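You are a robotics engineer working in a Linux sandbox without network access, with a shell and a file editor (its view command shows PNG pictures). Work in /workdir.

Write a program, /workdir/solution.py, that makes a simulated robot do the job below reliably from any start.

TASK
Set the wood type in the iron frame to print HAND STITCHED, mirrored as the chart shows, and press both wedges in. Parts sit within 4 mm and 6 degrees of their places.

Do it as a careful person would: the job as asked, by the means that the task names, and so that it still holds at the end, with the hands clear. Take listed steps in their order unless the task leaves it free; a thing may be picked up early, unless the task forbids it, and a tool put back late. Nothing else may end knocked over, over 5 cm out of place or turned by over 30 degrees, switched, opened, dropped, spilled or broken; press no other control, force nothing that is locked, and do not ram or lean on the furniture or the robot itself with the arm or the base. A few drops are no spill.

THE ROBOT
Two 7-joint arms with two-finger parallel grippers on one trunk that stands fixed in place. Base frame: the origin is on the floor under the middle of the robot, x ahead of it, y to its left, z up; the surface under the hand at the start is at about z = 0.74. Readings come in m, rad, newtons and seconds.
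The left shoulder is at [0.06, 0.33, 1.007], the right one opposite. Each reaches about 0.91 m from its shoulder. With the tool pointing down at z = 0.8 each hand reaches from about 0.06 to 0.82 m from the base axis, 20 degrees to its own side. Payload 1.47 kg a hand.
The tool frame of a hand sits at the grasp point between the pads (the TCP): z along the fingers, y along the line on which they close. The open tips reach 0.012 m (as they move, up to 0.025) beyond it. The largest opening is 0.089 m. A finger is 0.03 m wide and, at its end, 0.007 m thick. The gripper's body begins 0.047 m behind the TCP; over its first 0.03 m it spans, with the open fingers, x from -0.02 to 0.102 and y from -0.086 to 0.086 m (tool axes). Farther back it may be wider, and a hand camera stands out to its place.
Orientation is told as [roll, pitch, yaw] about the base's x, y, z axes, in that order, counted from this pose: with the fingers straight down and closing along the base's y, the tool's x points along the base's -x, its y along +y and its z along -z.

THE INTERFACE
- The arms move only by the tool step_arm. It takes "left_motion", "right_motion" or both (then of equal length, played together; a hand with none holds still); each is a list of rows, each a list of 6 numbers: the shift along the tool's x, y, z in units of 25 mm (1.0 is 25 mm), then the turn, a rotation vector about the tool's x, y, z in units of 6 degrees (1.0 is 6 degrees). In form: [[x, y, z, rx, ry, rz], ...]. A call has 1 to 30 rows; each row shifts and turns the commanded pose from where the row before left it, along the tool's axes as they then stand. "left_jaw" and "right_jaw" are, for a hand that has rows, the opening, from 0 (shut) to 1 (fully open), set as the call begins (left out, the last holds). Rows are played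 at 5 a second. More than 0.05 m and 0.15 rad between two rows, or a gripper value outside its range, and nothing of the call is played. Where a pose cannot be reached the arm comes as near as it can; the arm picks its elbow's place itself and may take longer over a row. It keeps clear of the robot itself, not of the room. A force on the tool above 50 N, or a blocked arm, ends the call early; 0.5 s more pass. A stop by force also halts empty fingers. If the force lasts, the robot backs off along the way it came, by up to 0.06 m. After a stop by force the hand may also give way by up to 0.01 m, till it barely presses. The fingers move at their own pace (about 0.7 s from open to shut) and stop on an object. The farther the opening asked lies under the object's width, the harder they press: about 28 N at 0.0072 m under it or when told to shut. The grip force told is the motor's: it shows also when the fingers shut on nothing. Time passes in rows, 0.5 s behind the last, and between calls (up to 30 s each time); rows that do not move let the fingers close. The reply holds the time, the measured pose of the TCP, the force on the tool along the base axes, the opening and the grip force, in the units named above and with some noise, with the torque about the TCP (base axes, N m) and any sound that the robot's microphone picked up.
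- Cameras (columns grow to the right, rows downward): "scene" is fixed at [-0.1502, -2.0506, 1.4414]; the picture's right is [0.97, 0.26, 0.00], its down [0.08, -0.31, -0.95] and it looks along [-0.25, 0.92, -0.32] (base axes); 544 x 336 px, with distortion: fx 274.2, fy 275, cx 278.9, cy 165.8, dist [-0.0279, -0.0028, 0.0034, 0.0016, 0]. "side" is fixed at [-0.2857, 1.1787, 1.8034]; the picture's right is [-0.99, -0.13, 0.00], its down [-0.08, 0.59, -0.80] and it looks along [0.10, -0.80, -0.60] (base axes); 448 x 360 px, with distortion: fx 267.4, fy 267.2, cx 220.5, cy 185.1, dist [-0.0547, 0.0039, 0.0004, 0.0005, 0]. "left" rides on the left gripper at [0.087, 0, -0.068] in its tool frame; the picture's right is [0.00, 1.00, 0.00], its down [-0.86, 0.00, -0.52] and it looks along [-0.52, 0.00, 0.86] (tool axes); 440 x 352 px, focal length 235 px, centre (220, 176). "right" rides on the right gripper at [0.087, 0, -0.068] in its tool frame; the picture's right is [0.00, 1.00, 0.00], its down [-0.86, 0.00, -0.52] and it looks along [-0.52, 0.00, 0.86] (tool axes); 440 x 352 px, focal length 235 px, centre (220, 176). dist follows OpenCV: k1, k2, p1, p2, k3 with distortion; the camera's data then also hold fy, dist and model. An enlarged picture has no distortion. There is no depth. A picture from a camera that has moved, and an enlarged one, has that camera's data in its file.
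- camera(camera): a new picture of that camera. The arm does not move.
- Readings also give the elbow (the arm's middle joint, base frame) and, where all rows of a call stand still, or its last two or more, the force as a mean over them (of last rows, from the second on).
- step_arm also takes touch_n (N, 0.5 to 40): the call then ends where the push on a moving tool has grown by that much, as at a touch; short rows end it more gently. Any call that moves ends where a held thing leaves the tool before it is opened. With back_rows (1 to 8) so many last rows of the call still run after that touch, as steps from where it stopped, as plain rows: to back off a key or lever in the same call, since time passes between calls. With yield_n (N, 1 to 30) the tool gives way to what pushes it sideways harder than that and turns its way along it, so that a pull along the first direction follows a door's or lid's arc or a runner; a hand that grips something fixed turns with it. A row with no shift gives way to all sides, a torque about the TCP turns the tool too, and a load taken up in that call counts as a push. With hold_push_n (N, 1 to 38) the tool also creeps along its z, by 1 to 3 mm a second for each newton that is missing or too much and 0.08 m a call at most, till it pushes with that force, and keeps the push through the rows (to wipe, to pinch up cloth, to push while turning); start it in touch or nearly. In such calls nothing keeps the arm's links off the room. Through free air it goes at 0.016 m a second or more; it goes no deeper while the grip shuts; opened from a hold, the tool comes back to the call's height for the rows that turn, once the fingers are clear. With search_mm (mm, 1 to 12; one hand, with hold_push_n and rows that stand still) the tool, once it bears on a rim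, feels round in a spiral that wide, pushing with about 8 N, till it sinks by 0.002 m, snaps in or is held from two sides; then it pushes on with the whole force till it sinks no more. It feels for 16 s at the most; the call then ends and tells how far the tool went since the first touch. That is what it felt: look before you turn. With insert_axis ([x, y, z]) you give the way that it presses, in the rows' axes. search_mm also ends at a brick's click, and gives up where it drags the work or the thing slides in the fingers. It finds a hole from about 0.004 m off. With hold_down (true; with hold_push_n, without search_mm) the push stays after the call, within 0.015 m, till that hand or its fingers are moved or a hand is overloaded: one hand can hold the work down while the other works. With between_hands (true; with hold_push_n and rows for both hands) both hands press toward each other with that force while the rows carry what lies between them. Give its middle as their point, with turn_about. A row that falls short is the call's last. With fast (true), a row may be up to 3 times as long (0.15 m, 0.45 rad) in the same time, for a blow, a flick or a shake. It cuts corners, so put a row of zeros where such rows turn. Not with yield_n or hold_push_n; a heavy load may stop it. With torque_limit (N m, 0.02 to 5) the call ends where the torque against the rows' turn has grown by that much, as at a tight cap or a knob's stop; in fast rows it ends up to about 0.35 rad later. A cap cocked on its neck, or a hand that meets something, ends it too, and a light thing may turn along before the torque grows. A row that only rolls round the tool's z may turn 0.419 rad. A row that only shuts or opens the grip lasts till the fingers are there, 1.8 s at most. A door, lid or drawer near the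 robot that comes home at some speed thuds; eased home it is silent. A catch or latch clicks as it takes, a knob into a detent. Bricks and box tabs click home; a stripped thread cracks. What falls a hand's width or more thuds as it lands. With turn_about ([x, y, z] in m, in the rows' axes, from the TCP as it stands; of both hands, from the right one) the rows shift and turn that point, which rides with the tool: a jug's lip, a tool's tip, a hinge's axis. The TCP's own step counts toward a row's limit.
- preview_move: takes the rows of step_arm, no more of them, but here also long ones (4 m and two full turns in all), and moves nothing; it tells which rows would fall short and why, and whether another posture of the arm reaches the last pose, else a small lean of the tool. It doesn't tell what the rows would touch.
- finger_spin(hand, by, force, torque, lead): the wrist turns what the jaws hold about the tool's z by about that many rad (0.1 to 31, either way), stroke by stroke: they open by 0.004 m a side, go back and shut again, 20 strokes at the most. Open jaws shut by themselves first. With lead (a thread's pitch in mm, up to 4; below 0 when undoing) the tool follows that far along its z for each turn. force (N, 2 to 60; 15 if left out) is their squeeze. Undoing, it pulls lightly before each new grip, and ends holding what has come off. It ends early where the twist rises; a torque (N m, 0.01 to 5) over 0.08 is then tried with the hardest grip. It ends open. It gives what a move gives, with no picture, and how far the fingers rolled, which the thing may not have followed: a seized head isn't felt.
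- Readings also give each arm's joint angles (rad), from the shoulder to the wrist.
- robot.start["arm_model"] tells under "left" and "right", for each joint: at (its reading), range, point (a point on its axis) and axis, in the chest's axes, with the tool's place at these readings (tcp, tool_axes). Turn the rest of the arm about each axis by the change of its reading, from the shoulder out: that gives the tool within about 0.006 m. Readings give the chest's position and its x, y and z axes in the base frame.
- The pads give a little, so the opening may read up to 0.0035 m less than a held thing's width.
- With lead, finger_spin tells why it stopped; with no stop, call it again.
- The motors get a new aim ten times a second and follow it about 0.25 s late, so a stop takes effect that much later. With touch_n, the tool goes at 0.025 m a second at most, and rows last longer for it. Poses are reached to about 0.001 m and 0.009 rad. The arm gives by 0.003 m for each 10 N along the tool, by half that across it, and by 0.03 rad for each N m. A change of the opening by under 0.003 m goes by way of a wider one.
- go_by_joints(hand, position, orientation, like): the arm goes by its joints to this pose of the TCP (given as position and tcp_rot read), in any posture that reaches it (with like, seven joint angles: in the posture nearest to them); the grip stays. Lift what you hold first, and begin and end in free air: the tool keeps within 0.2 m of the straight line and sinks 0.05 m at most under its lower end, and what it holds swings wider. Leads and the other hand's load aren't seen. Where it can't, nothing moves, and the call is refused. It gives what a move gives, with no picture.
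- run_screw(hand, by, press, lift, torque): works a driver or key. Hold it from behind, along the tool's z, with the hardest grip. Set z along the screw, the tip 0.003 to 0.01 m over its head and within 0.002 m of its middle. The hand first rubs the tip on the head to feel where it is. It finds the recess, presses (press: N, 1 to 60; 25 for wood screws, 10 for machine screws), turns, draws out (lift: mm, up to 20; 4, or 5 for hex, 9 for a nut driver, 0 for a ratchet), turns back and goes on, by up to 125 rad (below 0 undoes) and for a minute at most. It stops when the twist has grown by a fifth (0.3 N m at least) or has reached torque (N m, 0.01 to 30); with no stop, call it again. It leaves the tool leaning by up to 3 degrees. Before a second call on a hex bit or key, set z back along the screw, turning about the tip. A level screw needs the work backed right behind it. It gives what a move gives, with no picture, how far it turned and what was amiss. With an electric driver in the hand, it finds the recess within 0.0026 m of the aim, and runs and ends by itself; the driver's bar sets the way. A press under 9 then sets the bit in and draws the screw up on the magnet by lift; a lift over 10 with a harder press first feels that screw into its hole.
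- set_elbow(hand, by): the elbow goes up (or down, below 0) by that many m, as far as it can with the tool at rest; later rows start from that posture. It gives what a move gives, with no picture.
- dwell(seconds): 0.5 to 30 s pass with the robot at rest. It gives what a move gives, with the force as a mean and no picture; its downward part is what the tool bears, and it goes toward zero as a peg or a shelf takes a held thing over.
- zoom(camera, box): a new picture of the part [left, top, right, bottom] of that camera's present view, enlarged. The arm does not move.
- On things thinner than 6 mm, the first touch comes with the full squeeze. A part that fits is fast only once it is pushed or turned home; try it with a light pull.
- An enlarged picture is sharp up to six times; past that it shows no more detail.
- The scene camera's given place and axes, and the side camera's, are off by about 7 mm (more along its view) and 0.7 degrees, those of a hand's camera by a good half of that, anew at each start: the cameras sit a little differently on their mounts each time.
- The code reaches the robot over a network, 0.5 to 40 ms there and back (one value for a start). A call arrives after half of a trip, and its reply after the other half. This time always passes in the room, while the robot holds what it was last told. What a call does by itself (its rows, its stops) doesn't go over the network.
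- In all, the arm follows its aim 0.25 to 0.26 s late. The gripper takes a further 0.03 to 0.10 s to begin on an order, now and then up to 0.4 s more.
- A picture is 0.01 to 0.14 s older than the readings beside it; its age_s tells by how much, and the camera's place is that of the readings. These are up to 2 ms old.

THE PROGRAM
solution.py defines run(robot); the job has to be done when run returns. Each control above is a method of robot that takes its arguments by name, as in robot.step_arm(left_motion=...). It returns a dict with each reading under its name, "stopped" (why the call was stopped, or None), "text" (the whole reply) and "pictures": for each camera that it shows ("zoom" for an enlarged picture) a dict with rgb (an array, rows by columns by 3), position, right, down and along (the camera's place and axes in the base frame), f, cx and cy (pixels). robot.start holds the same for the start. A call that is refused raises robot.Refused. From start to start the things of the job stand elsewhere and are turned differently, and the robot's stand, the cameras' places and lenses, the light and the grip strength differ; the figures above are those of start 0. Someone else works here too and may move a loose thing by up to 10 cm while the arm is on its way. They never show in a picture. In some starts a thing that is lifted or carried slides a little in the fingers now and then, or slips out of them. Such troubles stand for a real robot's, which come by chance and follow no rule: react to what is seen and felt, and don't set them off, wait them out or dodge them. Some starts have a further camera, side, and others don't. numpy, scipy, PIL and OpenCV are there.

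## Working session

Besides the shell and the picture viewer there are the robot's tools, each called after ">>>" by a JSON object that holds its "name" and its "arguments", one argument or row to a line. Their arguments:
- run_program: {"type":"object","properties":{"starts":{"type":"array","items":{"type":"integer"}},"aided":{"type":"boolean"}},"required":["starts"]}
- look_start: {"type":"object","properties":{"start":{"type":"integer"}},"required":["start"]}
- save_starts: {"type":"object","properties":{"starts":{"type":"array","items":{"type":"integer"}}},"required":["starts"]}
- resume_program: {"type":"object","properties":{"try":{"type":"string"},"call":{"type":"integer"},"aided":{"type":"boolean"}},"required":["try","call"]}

Start 0 reads:
time: 0.0
left_position: [0.4433, 0.1326, 0.9955]
left_tcp_rot: [0.0, 0.0, 0.0]
left_wrist_force: [0.2, -0.5, 0.0]
left_ft_torque: [0.02, -0.01, -0.03]
left_grip_width: 0.0889
left_gripper_force: 0.0
left_joint angles: [0.939, -0.161, -0.436, 2.115, -0.073, 1.173, -2.606]
left_elbow: [0.0796, 0.3445, 1.3064]
right_position: [0.5373, -0.3392, 1.0299]
right_tcp_rot: [0.0, 0.0, 0.0]
right_wrist_force: [0.1, 0.0, -0.2]
right_ft_torque: [0.01, -0.01, 0.02]
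right_grip_width: 0.0888
right_gripper_force: 0.0
right_joint angles: [1.749, -0.686, -1.37, 1.822, -0.672, 1.501, -2.651]
right_elbow: [0.1405, -0.4944, 1.2416]
chest position: [0.0001, 0.0001, 1.0071]
chest axes: [[1.0, 0.0004, 0.0], [-0.0004, 1.0, 0.0], [0.0, 0.0, 1.0]]
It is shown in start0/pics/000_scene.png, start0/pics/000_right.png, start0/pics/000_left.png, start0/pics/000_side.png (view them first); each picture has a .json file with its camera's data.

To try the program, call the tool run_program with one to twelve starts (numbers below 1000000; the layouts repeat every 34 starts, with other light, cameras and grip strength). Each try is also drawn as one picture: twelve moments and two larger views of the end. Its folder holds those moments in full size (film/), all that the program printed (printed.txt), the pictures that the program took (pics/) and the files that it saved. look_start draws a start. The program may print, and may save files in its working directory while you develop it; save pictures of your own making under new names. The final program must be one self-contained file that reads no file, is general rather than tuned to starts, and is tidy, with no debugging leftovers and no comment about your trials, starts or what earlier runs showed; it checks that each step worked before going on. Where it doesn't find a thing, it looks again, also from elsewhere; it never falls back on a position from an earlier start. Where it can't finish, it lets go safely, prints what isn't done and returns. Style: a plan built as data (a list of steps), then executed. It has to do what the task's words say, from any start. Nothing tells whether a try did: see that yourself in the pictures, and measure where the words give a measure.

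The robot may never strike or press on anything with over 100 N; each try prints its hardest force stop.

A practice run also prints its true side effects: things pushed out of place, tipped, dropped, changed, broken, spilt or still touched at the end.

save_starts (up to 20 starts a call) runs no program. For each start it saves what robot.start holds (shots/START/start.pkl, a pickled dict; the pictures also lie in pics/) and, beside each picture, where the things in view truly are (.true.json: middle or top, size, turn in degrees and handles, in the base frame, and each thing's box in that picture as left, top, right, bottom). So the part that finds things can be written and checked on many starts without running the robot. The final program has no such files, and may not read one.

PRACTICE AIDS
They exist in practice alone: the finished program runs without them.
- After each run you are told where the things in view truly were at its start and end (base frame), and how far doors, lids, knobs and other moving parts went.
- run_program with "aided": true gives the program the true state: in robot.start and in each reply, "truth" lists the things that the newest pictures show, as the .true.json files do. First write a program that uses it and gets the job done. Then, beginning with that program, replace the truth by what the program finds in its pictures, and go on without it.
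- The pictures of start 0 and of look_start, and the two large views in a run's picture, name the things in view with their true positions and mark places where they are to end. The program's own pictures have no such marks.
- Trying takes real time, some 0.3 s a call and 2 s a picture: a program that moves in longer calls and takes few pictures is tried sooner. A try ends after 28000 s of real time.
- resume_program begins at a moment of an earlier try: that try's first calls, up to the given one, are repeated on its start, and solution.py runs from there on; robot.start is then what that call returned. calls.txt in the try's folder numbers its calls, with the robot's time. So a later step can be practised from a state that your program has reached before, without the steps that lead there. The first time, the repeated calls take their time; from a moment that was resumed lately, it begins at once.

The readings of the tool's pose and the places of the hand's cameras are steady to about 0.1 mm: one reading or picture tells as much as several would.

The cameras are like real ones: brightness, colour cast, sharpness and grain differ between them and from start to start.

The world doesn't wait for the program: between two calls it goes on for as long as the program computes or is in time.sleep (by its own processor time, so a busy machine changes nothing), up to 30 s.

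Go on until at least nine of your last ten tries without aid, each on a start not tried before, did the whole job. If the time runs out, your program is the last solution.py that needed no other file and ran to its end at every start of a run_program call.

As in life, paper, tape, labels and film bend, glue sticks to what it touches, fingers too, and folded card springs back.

```bash
cd /workdir; ls -laR . | head -50; cat start0/pics/*.json; nproc; free -g; python3 -V; pip list 2>/dev/null
```

```text
.:
total 16
drwxr-xr-x  4 agent agent 4096 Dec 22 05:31 .
drwxr-xr-x 22 root  root  4096 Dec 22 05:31 ..
drwxr-xr-x  2 agent agent 4096 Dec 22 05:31 pics
drwxr-xr-x  3 agent agent 4096 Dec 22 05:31 start0

./pics:
total 8
drwxr-xr-x 2 agent agent 4096 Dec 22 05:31 .
drwxr-xr-x 4 agent agent 4096 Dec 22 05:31 ..

./start0:
total 12
drwxr-xr-x 3 agent agent 4096 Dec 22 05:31 .
drwxr-xr-x 4 agent agent 4096 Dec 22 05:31 ..
drwxr-xr-x 2 agent agent 4096 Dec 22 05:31 pics

./start0/pics:
total 908
drwxr-xr-x 2 agent agent   4096 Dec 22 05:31 .
drwxr-xr-x 3 agent agent   4096 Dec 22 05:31 ..
-rw-r--r-- 1 agent agent    197 Jan  1  1970 000_left.json
-rw-r--r-- 1 agent agent 219295 Jan  1  1970 000_left.png
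-rw-r--r-- 1 agent agent    195 Jan  1  1970 000_right.json
-rw-r--r-- 1 agent agent 209566 Jan  1  1970 000_right.png
-rw-r--r-- 1 agent agent    278 Jan  1  1970 000_scene.json
-rw-r--r-- 1 agent agent 239307 Jan  1  1970 000_scene.png
-rw-r--r-- 1 agent agent    278 Jan  1  1970 000_side.json
-rw-r--r-- 1 agent agent 228163 Jan  1  1970 000_side.png
{"position": [0.3576, 0.1317, 1.0633], "right": [-0.0006, 1.0, -0.0004], "down": [0.8554, 0.0007, 0.5179], "along": [0.5179, -0.0001, -0.8554], "f": 235.4, "cx": 220.0, "cy": 176.0, "age_s": 0.034}{"position": [0.4507, -0.3387, 1.0981], "right": [-0.0, 1.0, -0.0003], "down": [0.8553, 0.0002, 0.5181], "along": [0.5181, -0.0002, -0.8553], "f": 235.4, "cx": 220.0, "cy": 176.0, "age_s": 0.022}{"position": [-0.1502, -2.0506, 1.4414], "right": [0.9653, 0.2613, 0.0], "down": [0.0827, -0.3054, -0.9486], "along": [-0.2479, 0.9157, -0.3164], "f": 274.2, "cx": 278.9, "cy": 165.8, "fy": 275.0, "dist": [-0.0279, -0.0028, 0.0034, 0.0016, 0], "model": "radial", "age_s": 0.107}{"position": [-0.2857, 1.1787, 1.8034], "right": [-0.9919, -0.1274, 0.0], "down": [-0.0761, 0.5928, -0.8017], "along": [0.1021, -0.7952, -0.5977], "f": 267.4, "cx": 220.5, "cy": 185.1, "fy": 267.2, "dist": [-0.0547, 0.0039, 0.0004, 0.0005, 0], "model": "radial", "age_s": 0.072}2
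               total        used        free      shared  buff/cache   available
Mem:               3           0           3           0           0           3
Swap:              0           0           0
Python 3.13.15
```

View /workdir/start0/pics/000_scene.png

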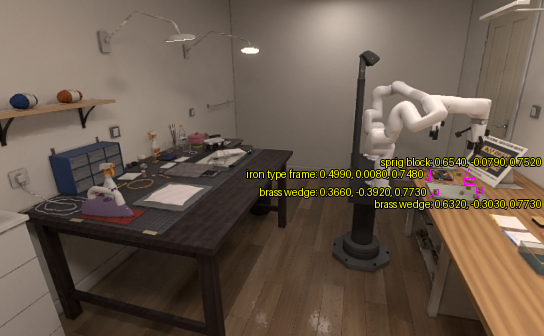

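View /workdir/start0/pics/000_right.png

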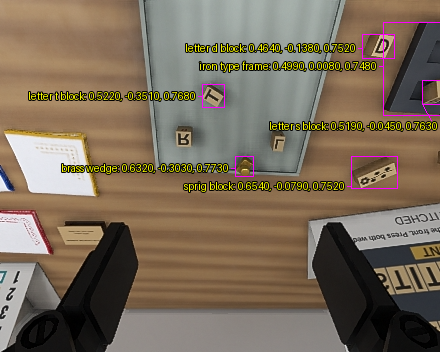

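View /workdir/start0/pics/000_left.png

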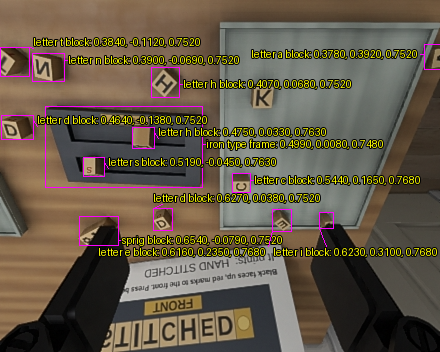

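View /workdir/start0/pics/000_side.png

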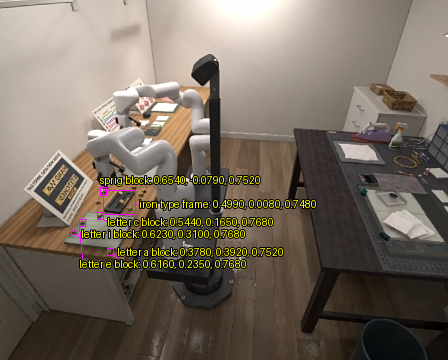

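>>> {"name": "save_starts", "arguments": {
  "starts": [0,1,2,3,4,5,6,7,8,9,10,11,12,13,14,15,16,17,18,19]
}}

```text
shots/0: start.pkl, pics/000_scene.true.json, pics/000_right.true.json, pics/000_left.true.json, pics/000_side.true.json
shots/1: start.pkl, pics/000_scene.true.json, pics/000_right.true.json, pics/000_left.true.json, pics/000_side.true.json
shots/2: start.pkl, pics/000_scene.true.json, pics/000_right.true.json, pics/000_left.true.json, pics/000_side.true.json
shots/3: start.pkl, pics/000_scene.true.json, pics/000_right.true.json, pics/000_left.true.json, pics/000_side.true.json
shots/4: start.pkl, pics/000_scene.true.json, pics/000_right.true.json, pics/000_left.true.json, pics/000_side.true.json
shots/5: start.pkl, pics/000_scene.true.json, pics/000_right.true.json, pics/000_left.true.json, pics/000_side.true.json
shots/6: start.pkl, pics/000_scene.true.json, pics/000_right.true.json, pics/000_left.true.json, pics/000_side.true.json
shots/7: start.pkl, pics/000_scene.true.json, pics/000_right.true.json, pics/000_left.true.json, pics/000_side.true.json
shots/8: start.pkl, pics/000_scene.true.json, pics/000_right.true.json, pics/000_left.true.json, pics/000_side.true.json
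shots/9: start.pkl, pics/000_scene.true.json, pics/000_right.true.json, pics/000_left.true.json, pics/000_side.true.json
shots/10: start.pkl, pics/000_scene.true.json, pics/000_right.true.json, pics/000_left.true.json, pics/000_side.true.json
shots/11: start.pkl, pics/000_scene.true.json, pics/000_right.true.json, pics/000_left.true.json, pics/000_side.true.json
shots/12: start.pkl, pics/000_scene.true.json, pics/000_right.true.json, pics/000_left.true.json, pics/000_side.true.json
shots/13: start.pkl, pics/000_scene.true.json, pics/000_right.true.json, pics/000_left.true.json, pics/000_side.true.json
shots/14: start.pkl, pics/000_scene.true.json, pics/000_right.true.json, pics/000_left.true.json, pics/000_side.true.json
shots/15: start.pkl, pics/000_scene.true.json, pics/000_right.true.json, pics/000_left.true.json, pics/000_side.true.json
shots/16: start.pkl, pics/000_scene.true.json, pics/000_right.true.json, pics/000_left.true.json, pics/000_side.true.json
shots/17: start.pkl, pics/000_scene.true.json, pics/000_right.true.json, pics/000_left.true.json, pics/000_side.true.json
shots/18: start.pkl, pics/000_scene.true.json, pics/000_right.true.json, pics/000_left.true.json, pics/000_side.true.json
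shots/19: start.pkl, pics/000_scene.true.json, pics/000_right.true.json, pics/000_left.true.json, pics/000_side.true.json
```

>>> {"name": "look_start", "arguments": {
  "start": 1
}}

```text
time: 0.0
left_position: [0.3801, 0.0939, 1.0759]
left_tcp_rot: [0.0, 0.0, 0.0]
left_wrist_force: [0.4, 0.7, 0.4]
left_ft_torque: [0.0, -0.04, 0.0]
left_grip_width: 0.0888
left_gripper_force: 0.2
left_joint angles: [0.745, -0.276, -0.094, 2.012, -0.026, 1.403, -2.482]
left_elbow: [0.0404, 0.3528, 1.304]
right_position: [0.4106, -0.2134, 1.039]
right_tcp_rot: [0.0, -0.002, 0.0]
right_wrist_force: [-0.3, 0.3, 0.6]
right_ft_torque: [0.0, 0.03, -0.01]
right_grip_width: 0.0888
right_gripper_force: 0.0
right_joint angles: [1.382, -0.607, -0.82, 2.18, -0.436, 1.419, -2.41]
right_elbow: [0.0742, -0.473, 1.2707]
chest position: [-0.0001, -0.0001, 1.0071]
chest axes: [[1.0, 0.0004, 0.0], [-0.0004, 1.0, 0.0], [0.0, 0.0, 1.0]]
pictures: runs/002_start1/pics/000_scene.png, runs/002_start1/pics/000_right.png, runs/002_start1/pics/000_left.png, runs/002_start1/pics/000_side.png
```

```bash
cd /workdir; for f in shots/0/pics/*.true.json; do echo $f; cat $f; echo; done; python3 -c "
import pickle
s=pickle.load(open('shots/0/start.pkl','rb'))
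for k,v in s.items():
    if k=='pictures':
        for c,p in v.items(): print(c,{a:(b if a!='rgb' else b.shape) for a,b in p.items()})
    else: print(k,repr(v))
"; python3 -c "
import cv2,scipy,numpy,PIL;print(cv2.__version__,scipy.__version__,numpy.__version__,PIL.__version__)"; fc-list | head; find / -name "*.ttf" 2>/dev/null | head
```

```text
shots/0/pics/000_left.true.json
{"time_s": 0.0, "things": [{"name": "iron type frame", "centre": [0.499, 0.008, 0.748], "size": [0.2, 0.11, 0.017], "yaw": -93.0, "tilt": 0, "foot_top_z": [0.74, 0.757], "box": [45, 106, 202, 187]}, {"name": "letter h block", "centre": [0.407, 0.068, 0.752], "size": [0.021, 0.024, 0.023], "yaw": 45.0, "tilt": 0, "foot_top_z": [0.74, 0.763], "box": [151, 67, 179, 97]}, {"name": "letter a block", "centre": [0.378, 0.392, 0.752], "size": [0.02, 0.024, 0.023], "yaw": -168.0, "tilt": 0, "foot_top_z": [0.74, 0.763], "box": [424, 44, 440, 69]}, {"name": "letter n block", "centre": [0.39, -0.069, 0.752], "size": [0.02, 0.024, 0.023], "yaw": 75.0, "tilt": 0, "foot_top_z": [0.74, 0.763], "box": [32, 53, 64, 81]}, {"name": "letter d block", "centre": [0.627, 0.038, 0.752], "size": [0.019, 0.024, 0.023], "yaw": -67.0, "tilt": 0, "foot_top_z": [0.74, 0.763], "box": [153, 208, 172, 230]}, {"name": "sprig block", "centre": [0.654, -0.079, 0.752], "size": [0.058, 0.024, 0.023], "yaw": 121.0, "tilt": 0, "foot_top_z": [0.74, 0.763], "box": [79, 216, 118, 245]}, {"name": "letter s block", "centre": [0.519, -0.045, 0.763], "size": [0.017, 0.024, 0.023], "yaw": -88.0, "tilt": 55, "foot_top_z": [0.746, 0.779], "box": [83, 157, 104, 176]}, {"name": "letter t block", "centre": [0.522, -0.351, 0.768], "size": [0.018, 0.024, 0.023], "yaw": 149.0, "tilt": 0, "foot_top_z": [0.756, 0.779]}, {"name": "letter i block", "centre":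 [0.623, 0.31, 0.768], "size": [0.012, 0.024, 0.023], "yaw": 100.0, "tilt": 0, "foot_top_z": [0.756, 0.779], "box": [319, 212, 333, 228]}, {"name": "letter t block", "centre": [0.384, -0.112, 0.752], "size": [0.018, 0.024, 0.023], "yaw": -139.0, "tilt": 0, "foot_top_z": [0.74, 0.763], "box": [0, 47, 29, 76]}, {"name": "letter c block", "centre": [0.544, 0.165, 0.768], "size": [0.018, 0.024, 0.023], "yaw": 0.0, "tilt": 0, "foot_top_z": [0.756, 0.779], "box": [232, 173, 250, 192]}, {"name": "letter h block", "centre": [0.475, 0.033, 0.763], "size": [0.021, 0.024, 0.023], "yaw": 86.0, "tilt": 57, "foot_top_z": [0.746, 0.779], "box": [132, 127, 154, 148]}, {"name": "letter e block", "centre": [0.616, 0.235, 0.768], "size": [0.016, 0.024, 0.023], "yaw": 135.0, "tilt": 0, "foot_top_z": [0.756, 0.779], "box": [272, 209, 291, 231]}, {"name": "letter d block", "centre": [0.464, -0.138, 0.752], "size": [0.019, 0.024, 0.023], "yaw": -98.0, "tilt": 0, "foot_top_z": [0.74, 0.763], "box": [1, 115, 33, 139]}, {"name": "brass wedge", "centre": [0.632, -0.303, 0.773], "size": [0.016, 0.024, 0.034], "yaw": 57.0, "tilt": 0, "foot_top_z": [0.756, 0.79]}, {"name": "brass wedge", "centre": [0.366, -0.392, 0.773], "size": [0.016, 0.024, 0.034], "yaw": 13.0, "tilt": 0, "foot_top_z": [0.756, 0.79]}]}
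shots/0/pics/000_right.true.json
{"time_s": 0.0, "things": [{"name": "iron type frame", "centre": [0.499, 0.008, 0.748], "size": [0.2, 0.11, 0.017], "yaw": -93.0, "tilt": 0, "foot_top_z": [0.74, 0.757], "box": [383, 22, 440, 115]}, {"name": "letter h block", "centre": [0.407, 0.068, 0.752], "size": [0.021, 0.024, 0.023], "yaw": 45.0, "tilt": 0, "foot_top_z": [0.74, 0.763]}, {"name": "letter a block", "centre": [0.378, 0.392, 0.752], "size": [0.02, 0.024, 0.023], "yaw": -168.0, "tilt": 0, "foot_top_z": [0.74, 0.763]}, {"name": "letter n block", "centre": [0.39, -0.069, 0.752], "size": [0.02, 0.024, 0.023], "yaw": 75.0, "tilt": 0, "foot_top_z": [0.74, 0.763]}, {"name": "letter d block", "centre": [0.627, 0.038, 0.752], "size": [0.019, 0.024, 0.023], "yaw": -67.0, "tilt": 0, "foot_top_z": [0.74, 0.763]}, {"name": "sprig block", "centre": [0.654, -0.079, 0.752], "size": [0.058, 0.024, 0.023], "yaw": 121.0, "tilt": 0, "foot_top_z": [0.74, 0.763], "box": [351, 156, 397, 188]}, {"name": "letter s block", "centre": [0.519, -0.045, 0.763], "size": [0.017, 0.024, 0.023], "yaw": -88.0, "tilt": 55, "foot_top_z": [0.746, 0.779], "box": [422, 80, 440, 104]}, {"name": "letter t block", "centre": [0.522, -0.351, 0.768], "size": [0.018, 0.024, 0.023], "yaw": 149.0, "tilt": 0, "foot_top_z": [0.756, 0.779], "box": [202, 84, 224, 107]}, {"name": "letter i block", "centre": [0.623, 0.31, 0.768], "size": [0.012, 0.024, 0.023], "yaw": 100.0, "tilt": 0, "foot_top_z": [0.756, 0.779]}, {"name": "letter t block", "centre": [0.384, -0.112, 0.752], "size": [0.018, 0.024, 0.023], "yaw": -139.0, "tilt": 0, "foot_top_z": [0.74, 0.763]}, {"name": "letter c block", "centre": [0.544, 0.165, 0.768], "size": [0.018, 0.024, 0.023], "yaw": 0.0, "tilt": 0, "foot_top_z": [0.756, 0.779]}, {"name": "letter h block",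 "centre": [0.475, 0.033, 0.763], "size": [0.021, 0.024, 0.023], "yaw": 86.0, "tilt": 57, "foot_top_z": [0.746, 0.779]}, {"name": "letter e block", "centre": [0.616, 0.235, 0.768], "size": [0.016, 0.024, 0.023], "yaw": 135.0, "tilt": 0, "foot_top_z": [0.756, 0.779]}, {"name": "letter d block", "centre": [0.464, -0.138, 0.752], "size": [0.019, 0.024, 0.023], "yaw": -98.0, "tilt": 0, "foot_top_z": [0.74, 0.763], "box": [362, 34, 394, 58]}, {"name": "brass wedge", "centre": [0.632, -0.303, 0.773], "size": [0.016, 0.024, 0.034], "yaw": 57.0, "tilt": 0, "foot_top_z": [0.756, 0.79], "box": [235, 156, 253, 176]}, {"name": "brass wedge", "centre": [0.366, -0.392, 0.773], "size": [0.016, 0.024, 0.034], "yaw": 13.0, "tilt": 0, "foot_top_z": [0.756, 0.79]}]}
shots/0/pics/000_scene.true.json
{"time_s": 0.0, "things": [{"name": "iron type frame", "centre": [0.499, 0.008, 0.748], "size": [0.2, 0.11, 0.017], "yaw": -93.0, "tilt": 0, "foot_top_z": [0.74, 0.757], "box": [430, 169, 453, 181]}, {"name": "letter h block", "centre": [0.407, 0.068, 0.752], "size": [0.021, 0.024, 0.023], "yaw": 45.0, "tilt": 0, "foot_top_z": [0.74, 0.763]}, {"name": "letter a block", "centre": [0.378, 0.392, 0.752], "size": [0.02, 0.024, 0.023], "yaw": -168.0, "tilt": 0, "foot_top_z": [0.74, 0.763]}, {"name": "letter n block", "centre": [0.39, -0.069, 0.752], "size": [0.02, 0.024, 0.023], "yaw": 75.0, "tilt": 0, "foot_top_z": [0.74, 0.763]}, {"name": "letter d block", "centre": [0.627, 0.038, 0.752], "size": [0.019, 0.024, 0.023], "yaw": -67.0, "tilt": 0, "foot_top_z": [0.74, 0.763]}, {"name": "sprig block", "centre": [0.654, -0.079, 0.752], "size": [0.058, 0.024, 0.023], "yaw": 121.0, "tilt": 0, "foot_top_z": [0.74, 0.763], "box": [464, 178, 475, 184]}, {"name": "letter s block", "centre": [0.519, -0.045, 0.763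], "size": [0.017, 0.024, 0.023], "yaw": -88.0, "tilt": 55, "foot_top_z": [0.746, 0.779]}, {"name": "letter t block", "centre": [0.522, -0.351, 0.768], "size": [0.018, 0.024, 0.023], "yaw": 149.0, "tilt": 0, "foot_top_z": [0.756, 0.779]}, {"name": "letter i block", "centre": [0.623, 0.31, 0.768], "size": [0.012, 0.024, 0.023], "yaw": 100.0, "tilt": 0, "foot_top_z": [0.756, 0.779]}, {"name": "letter t block", "centre": [0.384, -0.112, 0.752], "size": [0.018, 0.024, 0.023], "yaw": -139.0, "tilt": 0, "foot_top_z": [0.74, 0.763]}, {"name": "letter c block", "centre": [0.544, 0.165, 0.768], "size": [0.018, 0.024, 0.023], "yaw": 0.0, "tilt": 0, "foot_top_z": [0.756, 0.779]}, {"name": "letter h block", "centre": [0.475, 0.033, 0.763], "size": [0.021, 0.024, 0.023], "yaw": 86.0, "tilt": 57, "foot_top_z": [0.746, 0.779]}, {"name": "letter e block", "centre": [0.616, 0.235, 0.768], "size": [0.016, 0.024, 0.023], "yaw": 135.0, "tilt": 0, "foot_top_z": [0.756, 0.779]}, {"name": "letter d block", "centre": [0.464, -0.138, 0.752], "size": [0.019, 0.024, 0.023], "yaw": -98.0, "tilt": 0, "foot_top_z": [0.74, 0.763]}, {"name": "brass wedge", "centre": [0.632, -0.303, 0.773], "size": [0.016, 0.024, 0.034], "yaw": 57.0, "tilt": 0, "foot_top_z": [0.756, 0.79], "box": [476, 187, 482, 193]}, {"name": "brass wedge", "centre": [0.366, -0.392, 0.773], "size": [0.016, 0.024, 0.034], "yaw": 13.0, "tilt": 0, "foot_top_z": [0.756, 0.79], "box": [433, 189, 438, 195]}]}
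shots/0/pics/000_side.true.json
{"time_s": 0.0, "things": [{"name": "iron type frame", "centre": [0.499, 0.008, 0.748], "size": [0.2, 0.11, 0.017], "yaw": -93.0, "tilt": 0, "foot_top_z": [0.74, 0.757], "box": [103, 190, 135, 214]}, {"name": "letter h block", "centre": [0.407, 0.068, 0.752], "size": [0.021, 0.024, 0.023], "yaw": 45.0, "tilt": 0, "foot_top_z": [0.74, 0.763]}, {"name": "letter a block", "centre": [0.378, 0.392, 0.752], "size": [0.02, 0.024, 0.023], "yaw": -168.0, "tilt": 0, "foot_top_z": [0.74, 0.763], "box": [107, 248, 113, 255]}, {"name": "letter n block", "centre": [0.39, -0.069, 0.752], "size": [0.02, 0.024, 0.023], "yaw": 75.0, "tilt": 0, "foot_top_z": [0.74, 0.763]}, {"name": "letter d block", "centre": [0.627, 0.038, 0.752], "size": [0.019, 0.024, 0.023], "yaw": -67.0, "tilt": 0, "foot_top_z": [0.74, 0.763]}, {"name": "sprig block", "centre": [0.654, -0.079, 0.752], "size": [0.058, 0.024, 0.023], "yaw": 121.0, "tilt": 0, "foot_top_z": [0.74, 0.763], "box": [100, 187, 106, 195]}, {"name": "letter s block", "centre": [0.519, -0.045, 0.763], "size": [0.017, 0.024, 0.023], "yaw": -88.0, "tilt": 55, "foot_top_z": [0.746, 0.779]}, {"name": "letter t block", "centre": [0.522, -0.351, 0.768], "size": [0.018, 0.024, 0.023], "yaw": 149.0, "tilt": 0, "foot_top_z": [0.756, 0.779]}, {"name": "letter i block", "centre": [0.623, 0.31, 0.768], "size": [0.012, 0.024, 0.023], "yaw": 100.0, "tilt": 0, "foot_top_z": [0.756, 0.779], "box": [71, 230, 77, 234]}, {"name": "letter t block", "centre": [0.384, -0.112, 0.752], "size": [0.018, 0.024, 0.023], "yaw": -139.0, "tilt": 0, "foot_top_z": [0.74, 0.763]}, {"name": "letter c block", "centre": [0.544, 0.165, 0.768], "size": [0.018, 0.024, 0.023], "yaw": 0.0, "tilt": 0, "foot_top_z": [0.756, 0.779], "box": [97, 212, 103, 219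]}, {"name": "letter h block", "centre": [0.475, 0.033, 0.763], "size": [0.021, 0.024, 0.023], "yaw": 86.0, "tilt": 57, "foot_top_z": [0.746, 0.779]}, {"name": "letter e block", "centre": [0.616, 0.235, 0.768], "size": [0.016, 0.024, 0.023], "yaw": 135.0, "tilt": 0, "foot_top_z": [0.756, 0.779], "box": [79, 219, 85, 226]}, {"name": "letter d block", "centre": [0.464, -0.138, 0.752], "size": [0.019, 0.024, 0.023], "yaw": -98.0, "tilt": 0, "foot_top_z": [0.74, 0.763]}, {"name": "brass wedge", "centre": [0.632, -0.303, 0.773], "size": [0.016, 0.024, 0.034], "yaw": 57.0, "tilt": 0, "foot_top_z": [0.756, 0.79]}, {"name": "brass wedge", "centre": [0.366, -0.392, 0.773], "size": [0.016, 0.024, 0.034], "yaw": 13.0, "tilt": 0, "foot_top_z": [0.756, 0.79]}]}
stopped None
text 'time: 0.0\nleft_position: [0.4433, 0.1326, 0.9955]\nleft_tcp_rot: [0.0, 0.0, 0.0]\nleft_wrist_force: [0.2, -0.5, 0.0]\nleft_ft_torque: [0.02, -0.01, -0.03]\nleft_grip_width: 0.0889\nleft_gripper_force: 0.0\nleft_joint angles: [0.939, -0.161, -0.436, 2.115, -0.073, 1.173, -2.606]\nleft_elbow: [0.0796, 0.3445, 1.3064]\nright_position: [0.5373, -0.3392, 1.0299]\nright_tcp_rot: [0.0, 0.0, 0.0]\nright_wrist_force: [0.1, 0.0, -0.2]\nright_ft_torque: [0.01, -0.01, 0.02]\nright_grip_width: 0.0888\nright_gripper_force: 0.0\nright_joint angles: [1.749, -0.686, -1.37, 1.822, -0.672, 1.501, -2.651]\nright_elbow: [0.1405, -0.4944, 1.2416]\nchest position: [0.0001, 0.0001, 1.0071]\nchest axes: [[1.0, 0.0004, 0.0], [-0.0004, 1.0, 0.0], [0.0, 0.0, 1.0]]'
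time 0.0
left_position [0.4433, 0.1326, 0.9955]
left_tcp_rot [0.0, 0.0, 0.0]
left_wrist_force [0.2, -0.5, 0.0]
left_ft_torque [0.02, -0.01, -0.03]
left_grip_width 0.0889
left_gripper_force 0.0
left_joint angles [0.939, -0.161, -0.436, 2.115, -0.073, 1.173, -2.606]
left_elbow [0.0796, 0.3445, 1.3064]
right_position [0.5373, -0.3392, 1.0299]
right_tcp_rot [0.0, 0.0, 0.0]
right_wrist_force [0.1, 0.0, -0.2]
right_ft_torque [0.01, -0.01, 0.02]
right_grip_width 0.0888
right_gripper_force 0.0
right_joint angles [1.749, -0.686, -1.37, 1.822, -0.672, 1.501, -2.651]
right_elbow [0.1405, -0.4944, 1.2416]
chest position [0.0001, 0.0001, 1.0071]
chest axes [[1.0, 0.0004, 0.0], [-0.0004, 1.0, 0.0], [0.0, 0.0, 1.0]]
scene {'position': array([-0.1502, -2.0506,  1.4414]), 'right': array([0.9653, 0.2613, 0.    ]), 'down': array([ 0.0827, -0.3054, -0.9486]), 'along': array([-0.2479,  0.9157, -0.3164]), 'f': 274.2, 'cx': 278.9, 'cy': 165.8, 'fy': 275.0, 'dist': array([-0.0279, -0.0028,  0.0034,  0.0016,  0.    ]), 'model': 'radial', 'age_s': 0.107, 'rgb': (336, 544, 3)}
right {'position': array([ 0.4507, -0.3387,  1.0981]), 'right': array([-0.e+00,  1.e+00, -3.e-04]), 'down': array([8.553e-01, 2.000e-04, 5.181e-01]), 'along': array([ 5.181e-01, -2.000e-04, -8.553e-01]), 'f': 235.4, 'cx': 220.0, 'cy': 176.0, 'age_s': 0.022, 'rgb': (352, 440, 3)}
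left {'position': array([0.3576, 0.1317, 1.0633]), 'right': array([-6.e-04,  1.e+00, -4.e-04]), 'down': array([8.554e-01, 7.000e-04, 5.179e-01]), 'along': array([ 5.179e-01, -1.000e-04, -8.554e-01]), 'f': 235.4, 'cx': 220.0, 'cy': 176.0, 'age_s': 0.034, 'rgb': (352, 440, 3)}
side {'position': array([-0.2857,  1.1787,  1.8034]), 'right': array([-0.9919, -0.1274,  0.    ]), 'down': array([-0.0761,  0.5928, -0.8017]), 'along': array([ 0.1021, -0.7952, -0.5977]), 'f': 267.4, 'cx': 220.5, 'cy': 185.1, 'fy': 267.2, 'dist': array([-0.0547,  0.0039,  0.0004,  0.0005,  0.    ]), 'model': 'radial', 'age_s': 0.072, 'rgb': (360, 448, 3)}
arm_model {'left': {'at': [0.93934, -0.16022, -0.43668, 2.11569, -0.07313, 1.17234, -2.60508], 'range': [[-3.05433, 3.05433], [-2.02458, 2.05949], [-3.05433, 3.05433], [-0.05236, 3.15905], [-3.05433, 3.05433], [-1.65806, 3.10669], [-3.05433, 3.05433]], 'point': [[0.06, 0.33, 0.0], [0.06, 0.33, 0.0], [0.0324, 0.3677, 0.2892], [0.0781, 0.3429, 0.2968], [0.3781, 0.1713, 0.2352], [0.3781, 0.1713, 0.2352], [0.4435, 0.1324, 0.1382]], 'axis': [[0.0, 0.0, -1.0], [0.8071, 0.5904, 0.0], [0.0942, -0.1287, -0.9872], [0.4849, 0.8719, -0.0674], [-0.7924, 0.4707, 0.388], [0.5107, 0.8598, 0.0], [0.0, 0.0, 1.0]], 'slides': [False, False, False, False, False, False, False], 'tcp': [0.4435, 0.1324, -0.0116], 'tool_axes': [[-1.0, -0.0005, 0.0], [-0.0005, 1.0, 0.0], [0.0, 0.0, -1.0]]}, 'right': {'at': [1.74917, -0.68626, -1.37026, 1.82177, -0.67213, 1.50046, -2.65063], 'range': [[-3.05433, 3.05433], [-2.02458, 2.05949], [-3.05433, 3.05433], [-0.05236, 3.15905], [-3.05433, 3.05433], [-1.65806, 3.10669], [-3.05433, 3.05433]], 'point': [[0.06, -0.33, 0.0], [0.06, -0.33, 0.0], [0.0929, -0.5127, 0.2267], [0.1421, -0.4956, 0.2333], [0.4699, -0.3751, 0.2699], [0.4699, -0.3751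, 0.2699], [0.537, -0.3393, 0.1729]], 'axis': [[0.0, 0.0, 1.0], [-0.9841, -0.1774, 0.0], [0.1124, -0.6236, 0.7736], [-0.3305, 0.7107, 0.621], [0.8798, 0.4702, -0.0699], [-0.4714, 0.8819, -0.0002], [0.0005, 0.0001, -1.0]], 'slides': [False, False, False, False, False, False, False], 'tcp': [0.5371, -0.3393, 0.0231], 'tool_axes': [[-1.0, 0.0002, -0.0005], [0.0002, 1.0, 0.0001], [0.0005, 0.0001, -1.0]]}}
4.12.0 1.16.1 2.3.5 12.3.0
```

View /workdir/runs/002_start1/pics/000_left.png

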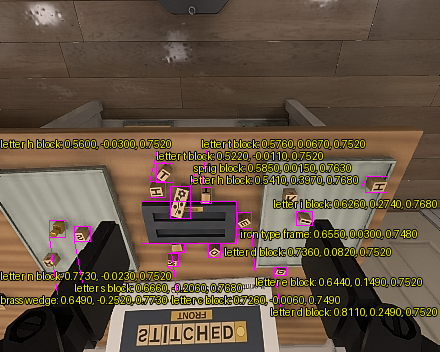

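View /workdir/runs/002_start1/pics/000_right.png

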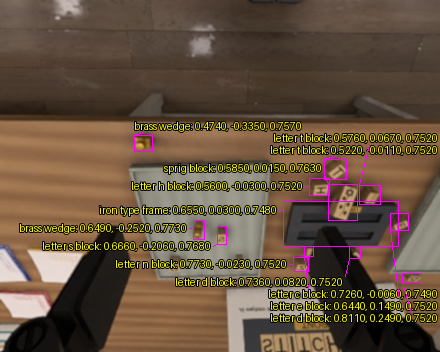

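>>> {"name": "save_starts", "arguments": {
  "starts": [20,21,22,23,24,25,26,27,28,29,30,31,32,33]
}}

```text
shots/20: start.pkl, pics/000_scene.true.json, pics/000_right.true.json, pics/000_left.true.json, pics/000_side.true.json
shots/21: start.pkl, pics/000_scene.true.json, pics/000_right.true.json, pics/000_left.true.json, pics/000_side.true.json
shots/22: start.pkl, pics/000_scene.true.json, pics/000_right.true.json, pics/000_left.true.json, pics/000_side.true.json
shots/23: start.pkl, pics/000_scene.true.json, pics/000_right.true.json, pics/000_left.true.json, pics/000_side.true.json
shots/24: start.pkl, pics/000_scene.true.json, pics/000_right.true.json, pics/000_left.true.json, pics/000_side.true.json
shots/25: start.pkl, pics/000_scene.true.json, pics/000_right.true.json, pics/000_left.true.json, pics/000_side.true.json
shots/26: start.pkl, pics/000_scene.true.json, pics/000_right.true.json, pics/000_left.true.json, pics/000_side.true.json
shots/27: start.pkl, pics/000_scene.true.json, pics/000_right.true.json, pics/000_left.true.json, pics/000_side.true.json
shots/28: start.pkl, pics/000_scene.true.json, pics/000_right.true.json, pics/000_left.true.json, pics/000_side.true.json
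shots/29: start.pkl, pics/000_scene.true.json, pics/000_right.true.json, pics/000_left.true.json, pics/000_side.true.json
shots/30: start.pkl, pics/000_scene.true.json, pics/000_right.true.json, pics/000_left.true.json, pics/000_side.true.json
shots/31: start.pkl, pics/000_scene.true.json, pics/000_right.true.json, pics/000_left.true.json, pics/000_side.true.json
shots/32: start.pkl, pics/000_scene.true.json, pics/000_right.true.json, pics/000_left.true.json, pics/000_side.true.json
shots/33: start.pkl, pics/000_scene.true.json, pics/000_right.true.json, pics/000_left.true.json, pics/000_side.true.json
```

```bash
cd /workdir; cat > lst.py <<'E'
import json,glob,sys,pickle
for s in map(int,sys.argv[1:]):
    th={}
    for f in glob.glob(f'shots/{s}/pics/*.true.json'):
        for t in json.load(open(f))['things']:
            th[(t['name'],tuple(t['centre']))]=t
    st=pickle.load(open(f'shots/{s}/start.pkl','rb'))
    print('== start',s,len(th),list(st['pictures']),st['left_position'],st['right_position'],st['chest position'])
    for k,t in sorted(th.items()):
        ex={a:b for a,b in t.items() if a not in('name','centre','size','yaw','tilt','foot_top_z','box')}
        print('  %-16s'%t['name'],t['centre'],t['size'],t['yaw'],t['tilt'],t['foot_top_z'],ex or '')
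E
python3 lst.py 0 1 2 3 4 5 6 7
```

```text
== start 0 16 ['scene', 'right', 'left', 'side'] [0.4433, 0.1326, 0.9955] [0.5373, -0.3392, 1.0299] [0.0001, 0.0001, 1.0071]
  brass wedge      [0.366, -0.392, 0.773] [0.016, 0.024, 0.034] 13.0 0 [0.756, 0.79] 
  brass wedge      [0.632, -0.303, 0.773] [0.016, 0.024, 0.034] 57.0 0 [0.756, 0.79] 
  iron type frame  [0.499, 0.008, 0.748] [0.2, 0.11, 0.017] -93.0 0 [0.74, 0.757] 
  letter a block   [0.378, 0.392, 0.752] [0.02, 0.024, 0.023] -168.0 0 [0.74, 0.763] 
  letter c block   [0.544, 0.165, 0.768] [0.018, 0.024, 0.023] 0.0 0 [0.756, 0.779] 
  letter d block   [0.464, -0.138, 0.752] [0.019, 0.024, 0.023] -98.0 0 [0.74, 0.763] 
  letter d block   [0.627, 0.038, 0.752] [0.019, 0.024, 0.023] -67.0 0 [0.74, 0.763] 
  letter e block   [0.616, 0.235, 0.768] [0.016, 0.024, 0.023] 135.0 0 [0.756, 0.779] 
  letter h block   [0.407, 0.068, 0.752] [0.021, 0.024, 0.023] 45.0 0 [0.74, 0.763] 
  letter h block   [0.475, 0.033, 0.763] [0.021, 0.024, 0.023] 86.0 57 [0.746, 0.779] 
  letter i block   [0.623, 0.31, 0.768] [0.012, 0.024, 0.023] 100.0 0 [0.756, 0.779] 
  letter n block   [0.39, -0.069, 0.752] [0.02, 0.024, 0.023] 75.0 0 [0.74, 0.763] 
  letter s block   [0.519, -0.045, 0.763] [0.017, 0.024, 0.023] -88.0 55 [0.746, 0.779] 
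  letter t block   [0.384, -0.112, 0.752] [0.018, 0.024, 0.023] -139.0 0 [0.74, 0.763] 
  letter t block   [0.522, -0.351, 0.768] [0.018, 0.024, 0.023] 149.0 0 [0.756, 0.779] 
  sprig block      [0.654, -0.079, 0.752] [0.058, 0.024, 0.023] 121.0 0 [0.74, 0.763] 
== start 1 16 ['scene', 'right', 'left', 'side'] [0.3801, 0.0939, 1.0759] [0.4106, -0.2134, 1.039] [-0.0001, -0.0001, 1.0071]
  brass wedge      [0.474, -0.335, 0.757] [0.016, 0.024, 0.034] 175.0 0 [0.74, 0.774] 
  brass wedge      [0.649, -0.252, 0.773] [0.016, 0.024, 0.034] -103.0 0 [0.756, 0.79] 
  iron type frame  [0.655, 0.03, 0.748] [0.2, 0.11, 0.017] -90.0 0 [0.74, 0.757] 
  letter a block   [0.695, 0.349, 0.768] [0.02, 0.024, 0.023] 21.0 0 [0.756, 0.779] 
  letter c block   [0.726, -0.006, 0.749] [0.018, 0.024, 0.023] -59.0 90 [0.74, 0.758] 
  letter d block   [0.736, 0.082, 0.752] [0.019, 0.024, 0.023] 45.0 0 [0.74, 0.763] 
  letter d block   [0.811, 0.249, 0.752] [0.019, 0.024, 0.023] 167.0 0 [0.74, 0.763] 
  letter e block   [0.644, 0.149, 0.752] [0.016, 0.024, 0.023] -146.0 0 [0.74, 0.763] 
  letter h block   [0.541, 0.397, 0.768] [0.021, 0.024, 0.023] -179.0 0 [0.756, 0.779] 
  letter h block   [0.56, -0.03, 0.752] [0.021, 0.024, 0.023] -176.0 0 [0.74, 0.763] 
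  letter i block   [0.626, 0.274, 0.768] [0.012, 0.024, 0.023] -16.0 0 [0.756, 0.779] 
  letter n block   [0.773, -0.023, 0.752] [0.02, 0.024, 0.023] 171.0 0 [0.74, 0.763] 
  letter s block   [0.666, -0.206, 0.768] [0.017, 0.024, 0.023] 93.0 0 [0.756, 0.779] 
  letter t block   [0.522, -0.011, 0.752] [0.018, 0.024, 0.023] 48.0 0 [0.74, 0.763] 
  letter t block   [0.576, 0.067, 0.752] [0.018, 0.024, 0.023] -97.0 90 [0.74, 0.764] 
  sprig block      [0.585, 0.015, 0.763] [0.058, 0.024, 0.023] -19.0 24 [0.739, 0.787] 
== start 2 16 ['scene', 'right', 'left', 'side'] [0.5002, 0.2743, 1.0053] [0.4577, -0.0685, 1.001] [0.0, -0.0001, 1.007]
  brass wedge      [0.347, 0.076, 0.757] [0.016, 0.024, 0.034] 131.0 0 [0.74, 0.774] 
  brass wedge      [0.495, 0.008, 0.757] [0.016, 0.024, 0.034] -64.0 0 [0.74, 0.774] 
  iron type frame  [0.543, 0.146, 0.748] [0.2, 0.11, 0.017] -104.0 0 [0.74, 0.757] 
  letter a block   [0.584, 0.548, 0.752] [0.02, 0.024, 0.023] -165.0 0 [0.74, 0.763] 
  letter c block   [0.442, 0.476, 0.768] [0.018, 0.024, 0.023] 105.0 0 [0.756, 0.779] 
  letter d block   [0.506, 0.333, 0.768] [0.019, 0.024, 0.023] 162.0 0 [0.756, 0.779] 
  letter d block   [0.623, 0.306, 0.768] [0.019, 0.024, 0.023] -62.0 0 [0.756, 0.779] 
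  letter e block   [0.414, 0.429, 0.768] [0.016, 0.024, 0.023] 7.0 0 [0.756, 0.779] 
  letter h block   [0.371, 0.549, 0.752] [0.021, 0.024, 0.023] 142.0 0 [0.74, 0.763] 
  letter h block   [0.377, 0.209, 0.752] [0.021, 0.024, 0.023] 160.0 0 [0.74, 0.763] 
  letter i block   [0.433, 0.247, 0.752] [0.012, 0.024, 0.023] 165.0 0 [0.74, 0.763] 
  letter n block   [0.562, 0.123, 0.763] [0.02, 0.024, 0.023] -96.0 36 [0.746, 0.779] 
  letter s block   [0.654, 0.015, 0.752] [0.017, 0.024, 0.023] -86.0 0 [0.74, 0.763] 
  letter t block   [0.521, -0.139, 0.768] [0.018, 0.024, 0.023] -143.0 0 [0.756, 0.779] 
  letter t block   [0.626, -0.103, 0.768] [0.018, 0.024, 0.023] -91.0 0 [0.756, 0.779] 
  sprig block      [0.415, -0.306, 0.752] [0.058, 0.024, 0.023] 107.0 0 [0.74, 0.763] 
== start 3 16 ['scene', 'right', 'left', 'side'] [0.5203, 0.0264, 1.0122] [0.4028, -0.3659, 1.0809] [0.0002, -0.0, 1.0069]
  brass wedge      [0.412, -0.398, 0.773] [0.016, 0.024, 0.034] 150.0 0 [0.756, 0.79] 
  brass wedge      [0.57, -0.128, 0.762] [0.016, 0.024, 0.034] -163.0 73 [0.746, 0.779] 
  iron type frame  [0.539, -0.104, 0.748] [0.2, 0.11, 0.017] 13.0 0 [0.74, 0.757] 
  letter a block   [0.507, 0.249, 0.768] [0.02, 0.024, 0.023] -85.0 0 [0.756, 0.779] 
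  letter c block   [0.616, 0.027, 0.752] [0.018, 0.024, 0.023] -165.0 0 [0.74, 0.763] 
  letter d block   [0.436, 0.295, 0.768] [0.019, 0.024, 0.023] -113.0 0 [0.756, 0.779] 
  letter d block   [0.712, 0.32, 0.752] [0.019, 0.024, 0.023] -91.0 0 [0.74, 0.763] 
  letter e block   [0.611, 0.184, 0.768] [0.016, 0.024, 0.023] -143.0 0 [0.756, 0.779] 
  letter h block   [0.666, 0.122, 0.768] [0.021, 0.024, 0.023] -61.0 0 [0.756, 0.779] 
  letter h block   [0.706, 0.076, 0.752] [0.021, 0.024, 0.023] -131.0 0 [0.74, 0.763] 
  letter i block   [0.515, -0.06, 0.769] [0.012, 0.024, 0.023] -106.0 0 [0.757, 0.78] 
  letter n block   [0.716, -0.384, 0.752] [0.02, 0.024, 0.023] 18.0 0 [0.74, 0.763] 
  letter s block   [0.668, -0.181, 0.752] [0.017, 0.024, 0.023] 45.0 0 [0.74, 0.763] 
  letter t block   [0.427, -0.041, 0.749] [0.018, 0.024, 0.023] -77.0 90 [0.74, 0.757] 
  letter t block   [0.505, -0.298, 0.768] [0.018, 0.024, 0.023] 14.0 0 [0.756, 0.779] 
  sprig block      [0.429, -0.191, 0.752] [0.058, 0.024, 0.023] 120.0 90 [0.74, 0.764] 
== start 4 16 ['scene', 'right', 'left', 'side'] [0.4369, 0.1529, 1.0497] [0.4323, -0.2458, 1.0179] [-0.0001, -0.0, 1.0069]
  brass wedge      [0.561, -0.462, 0.757] [0.016, 0.024, 0.034] -160.0 0 [0.74, 0.774] 
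  brass wedge      [0.609, -0.159, 0.757] [0.016, 0.024, 0.034] -90.0 0 [0.74, 0.774] 
  iron type frame  [0.574, 0.007, 0.748] [0.2, 0.11, 0.017] -98.0 0 [0.74, 0.757] 
  letter a block   [0.721, 0.244, 0.752] [0.02, 0.024, 0.023] 103.0 0 [0.74, 0.763] 
  letter c block   [0.407, 0.259, 0.768] [0.018, 0.024, 0.023] 168.0 0 [0.756, 0.779] 
  letter d block   [0.384, 0.059, 0.752] [0.019, 0.024, 0.023] 123.0 0 [0.74, 0.763] 
  letter d block   [0.688, 0.064, 0.752] [0.019, 0.024, 0.023] -2.0 0 [0.74, 0.763] 
  letter e block   [0.393, 0.114, 0.752] [0.016, 0.024, 0.023] 54.0 0 [0.74, 0.763] 
  letter h block   [0.501, -0.115, 0.75] [0.021, 0.024, 0.023] -89.0 90 [0.74, 0.761] 
  letter h block   [0.616, 0.348, 0.768] [0.021, 0.024, 0.023] -56.0 0 [0.756, 0.779] 
  letter i block   [0.483, 0.024, 0.752] [0.012, 0.024, 0.023] -2.0 0 [0.74, 0.763] 
  letter n block   [0.673, -0.027, 0.752] [0.02, 0.024, 0.023] -145.0 0 [0.74, 0.763] 
  letter s block   [0.376, -0.11, 0.752] [0.017, 0.024, 0.023] -54.0 0 [0.74, 0.763] 
  letter t block   [0.55, 0.021, 0.763] [0.018, 0.024, 0.023] -34.0 33 [0.746, 0.779] 
  letter t block   [0.61, -0.083, 0.769] [0.018, 0.024, 0.023] 61.0 0 [0.757, 0.78] 
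  sprig block      [0.438, 0.03, 0.752] [0.058, 0.024, 0.023] -58.0 0 [0.74, 0.763] 
== start 5 16 ['scene', 'right', 'left', 'side'] [0.3647, 0.1429, 1.083] [0.4317, -0.1668, 1.0133] [-0.0, -0.0001, 1.0072]
  brass wedge      [0.418, -0.345, 0.757] [0.016, 0.024, 0.034] 14.0 0 [0.74, 0.774] 
  brass wedge      [0.514, -0.369, 0.757] [0.016, 0.024, 0.034] -96.0 0 [0.74, 0.774] 
  iron type frame  [0.52, 0.088, 0.748] [0.2, 0.11, 0.017] -93.0 0 [0.74, 0.757] 
  letter a block   [0.515, 0.396, 0.768] [0.02, 0.024, 0.023] -5.0 0 [0.756, 0.779] 
  letter c block   [0.441, 0.259, 0.768] [0.018, 0.024, 0.023] -7.0 0 [0.756, 0.779] 
  letter d block   [0.527, 0.123, 0.769] [0.019, 0.024, 0.023] 100.0 0 [0.757, 0.78] 
  letter d block   [0.685, 0.369, 0.768] [0.019, 0.024, 0.023] 163.0 0 [0.756, 0.779] 
  letter e block   [0.633, 0.11, 0.752] [0.016, 0.024, 0.023] -86.0 0 [0.74, 0.763] 
  letter h block   [0.534, 0.312, 0.768] [0.021, 0.024, 0.023] 90.0 0 [0.756, 0.779] 
  letter h block   [0.656, 0.208, 0.752] [0.021, 0.024, 0.023] 172.0 0 [0.74, 0.763] 
  letter i block   [0.426, 0.177, 0.752] [0.012, 0.024, 0.023] 34.0 0 [0.74, 0.763] 
  letter n block   [0.662, -0.021, 0.752] [0.02, 0.024, 0.023] -34.0 0 [0.74, 0.763] 
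  letter s block   [0.435, 0.141, 0.748] [0.017, 0.024, 0.023] -177.0 90 [0.74, 0.757] 
  letter t block   [0.552, -0.036, 0.752] [0.018, 0.024, 0.023] 75.0 0 [0.74, 0.763] 
  letter t block   [0.593, -0.054, 0.752] [0.018, 0.024, 0.023] 156.0 0 [0.74, 0.763] 
  sprig block      [0.404, 0.022, 0.752] [0.058, 0.024, 0.023] 172.0 0 [0.74, 0.763] 
== start 6 16 ['scene', 'right', 'left', 'side'] [0.4453, 0.1254, 1.0251] [0.3949, -0.2418, 1.0899] [-0.0, -0.0001, 1.0069]
  brass wedge      [0.505, -0.034, 0.774] [0.016, 0.024, 0.034] 174.0 0 [0.757, 0.791] 
  brass wedge      [0.579, -0.113, 0.757] [0.016, 0.024, 0.034] 90.0 0 [0.74, 0.774] 
  iron type frame  [0.546, 0.064, 0.748] [0.2, 0.11, 0.017] -87.0 0 [0.74, 0.757] 
  letter a block   [0.384, 0.165, 0.752] [0.02, 0.024, 0.023] 42.0 0 [0.74, 0.763] 
  letter c block   [0.379, 0.338, 0.752] [0.018, 0.024, 0.023] 91.0 0 [0.74, 0.763] 
  letter d block   [0.463, 0.064, 0.749] [0.019, 0.024, 0.023] -17.0 90 [0.74, 0.759] 
  letter d block   [0.683, 0.402, 0.768] [0.019, 0.024, 0.023] -118.0 0 [0.756, 0.779] 
  letter e block   [0.626, 0.111, 0.752] [0.016, 0.024, 0.023] 88.0 0 [0.74, 0.763] 
  letter h block   [0.43, 0.285, 0.768] [0.021, 0.024, 0.023] -172.0 0 [0.756, 0.779] 
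  letter h block   [0.503, 0.111, 0.769] [0.021, 0.024, 0.023] 39.0 0 [0.757, 0.78] 
  letter i block   [0.392, 0.077, 0.752] [0.012, 0.024, 0.023] 18.0 0 [0.74, 0.763] 
  letter n block   [0.636, -0.02, 0.752] [0.02, 0.024, 0.023] 26.0 0 [0.74, 0.763] 
  letter s block   [0.436, -0.405, 0.752] [0.017, 0.024, 0.023] -81.0 0 [0.74, 0.763] 
  letter t block   [0.389, -0.003, 0.752] [0.018, 0.024, 0.023] 62.0 0 [0.74, 0.763] 
  letter t block   [0.505, -0.284, 0.768] [0.018, 0.024, 0.023] -109.0 0 [0.756, 0.779] 
  sprig block      [0.708, -0.226, 0.752] [0.058, 0.024, 0.023] 89.0 0 [0.74, 0.763] 
== start 7 16 ['scene', 'right', 'left', 'side'] [0.4421, 0.1368, 0.9858] [0.3797, -0.2645, 1.0647] [0.0, -0.0001, 1.0069]
  brass wedge      [0.527, 0.04, 0.757] [0.016, 0.024, 0.034] -143.0 0 [0.74, 0.774] 
  brass wedge      [0.631, -0.279, 0.773] [0.016, 0.024, 0.034] 61.0 0 [0.756, 0.79] 
  iron type frame  [0.605, 0.03, 0.748] [0.2, 0.11, 0.017] -90.0 0 [0.74, 0.757] 
  letter a block   [0.695, 0.087, 0.752] [0.02, 0.024, 0.023] -28.0 0 [0.74, 0.763] 
  letter c block   [0.486, 0.076, 0.752] [0.018, 0.024, 0.023] -92.0 0 [0.74, 0.763] 
  letter d block   [0.48, 0.008, 0.752] [0.019, 0.024, 0.023] -132.0 0 [0.74, 0.763] 
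  letter d block   [0.684, 0.39, 0.768] [0.019, 0.024, 0.023] 159.0 0 [0.756, 0.779] 
  letter e block   [0.705, 0.454, 0.752] [0.016, 0.024, 0.023] 153.0 0 [0.74, 0.763] 
  letter h block   [0.43, 0.124, 0.752] [0.021, 0.024, 0.023] 179.0 0 [0.74, 0.763] 
  letter h block   [0.435, -0.035, 0.752] [0.021, 0.024, 0.023] -132.0 0 [0.74, 0.763] 
  letter i block   [0.54, 0.138, 0.752] [0.012, 0.024, 0.023] -34.0 0 [0.74, 0.763] 
  letter n block   [0.711, -0.053, 0.752] [0.02, 0.024, 0.023] 95.0 0 [0.74, 0.763] 
  letter s block   [0.462, -0.228, 0.768] [0.017, 0.024, 0.023] -46.0 0 [0.756, 0.779] 
  letter t block   [0.463, -0.422, 0.752] [0.018, 0.024, 0.023] 89.0 0 [0.74, 0.763] 
  letter t block   [0.545, -0.089, 0.752] [0.018, 0.024, 0.023] 8.0 0 [0.74, 0.763] 
  sprig block      [0.683, -0.274, 0.768] [0.058, 0.024, 0.023] -110.0 0 [0.756, 0.779] 
```

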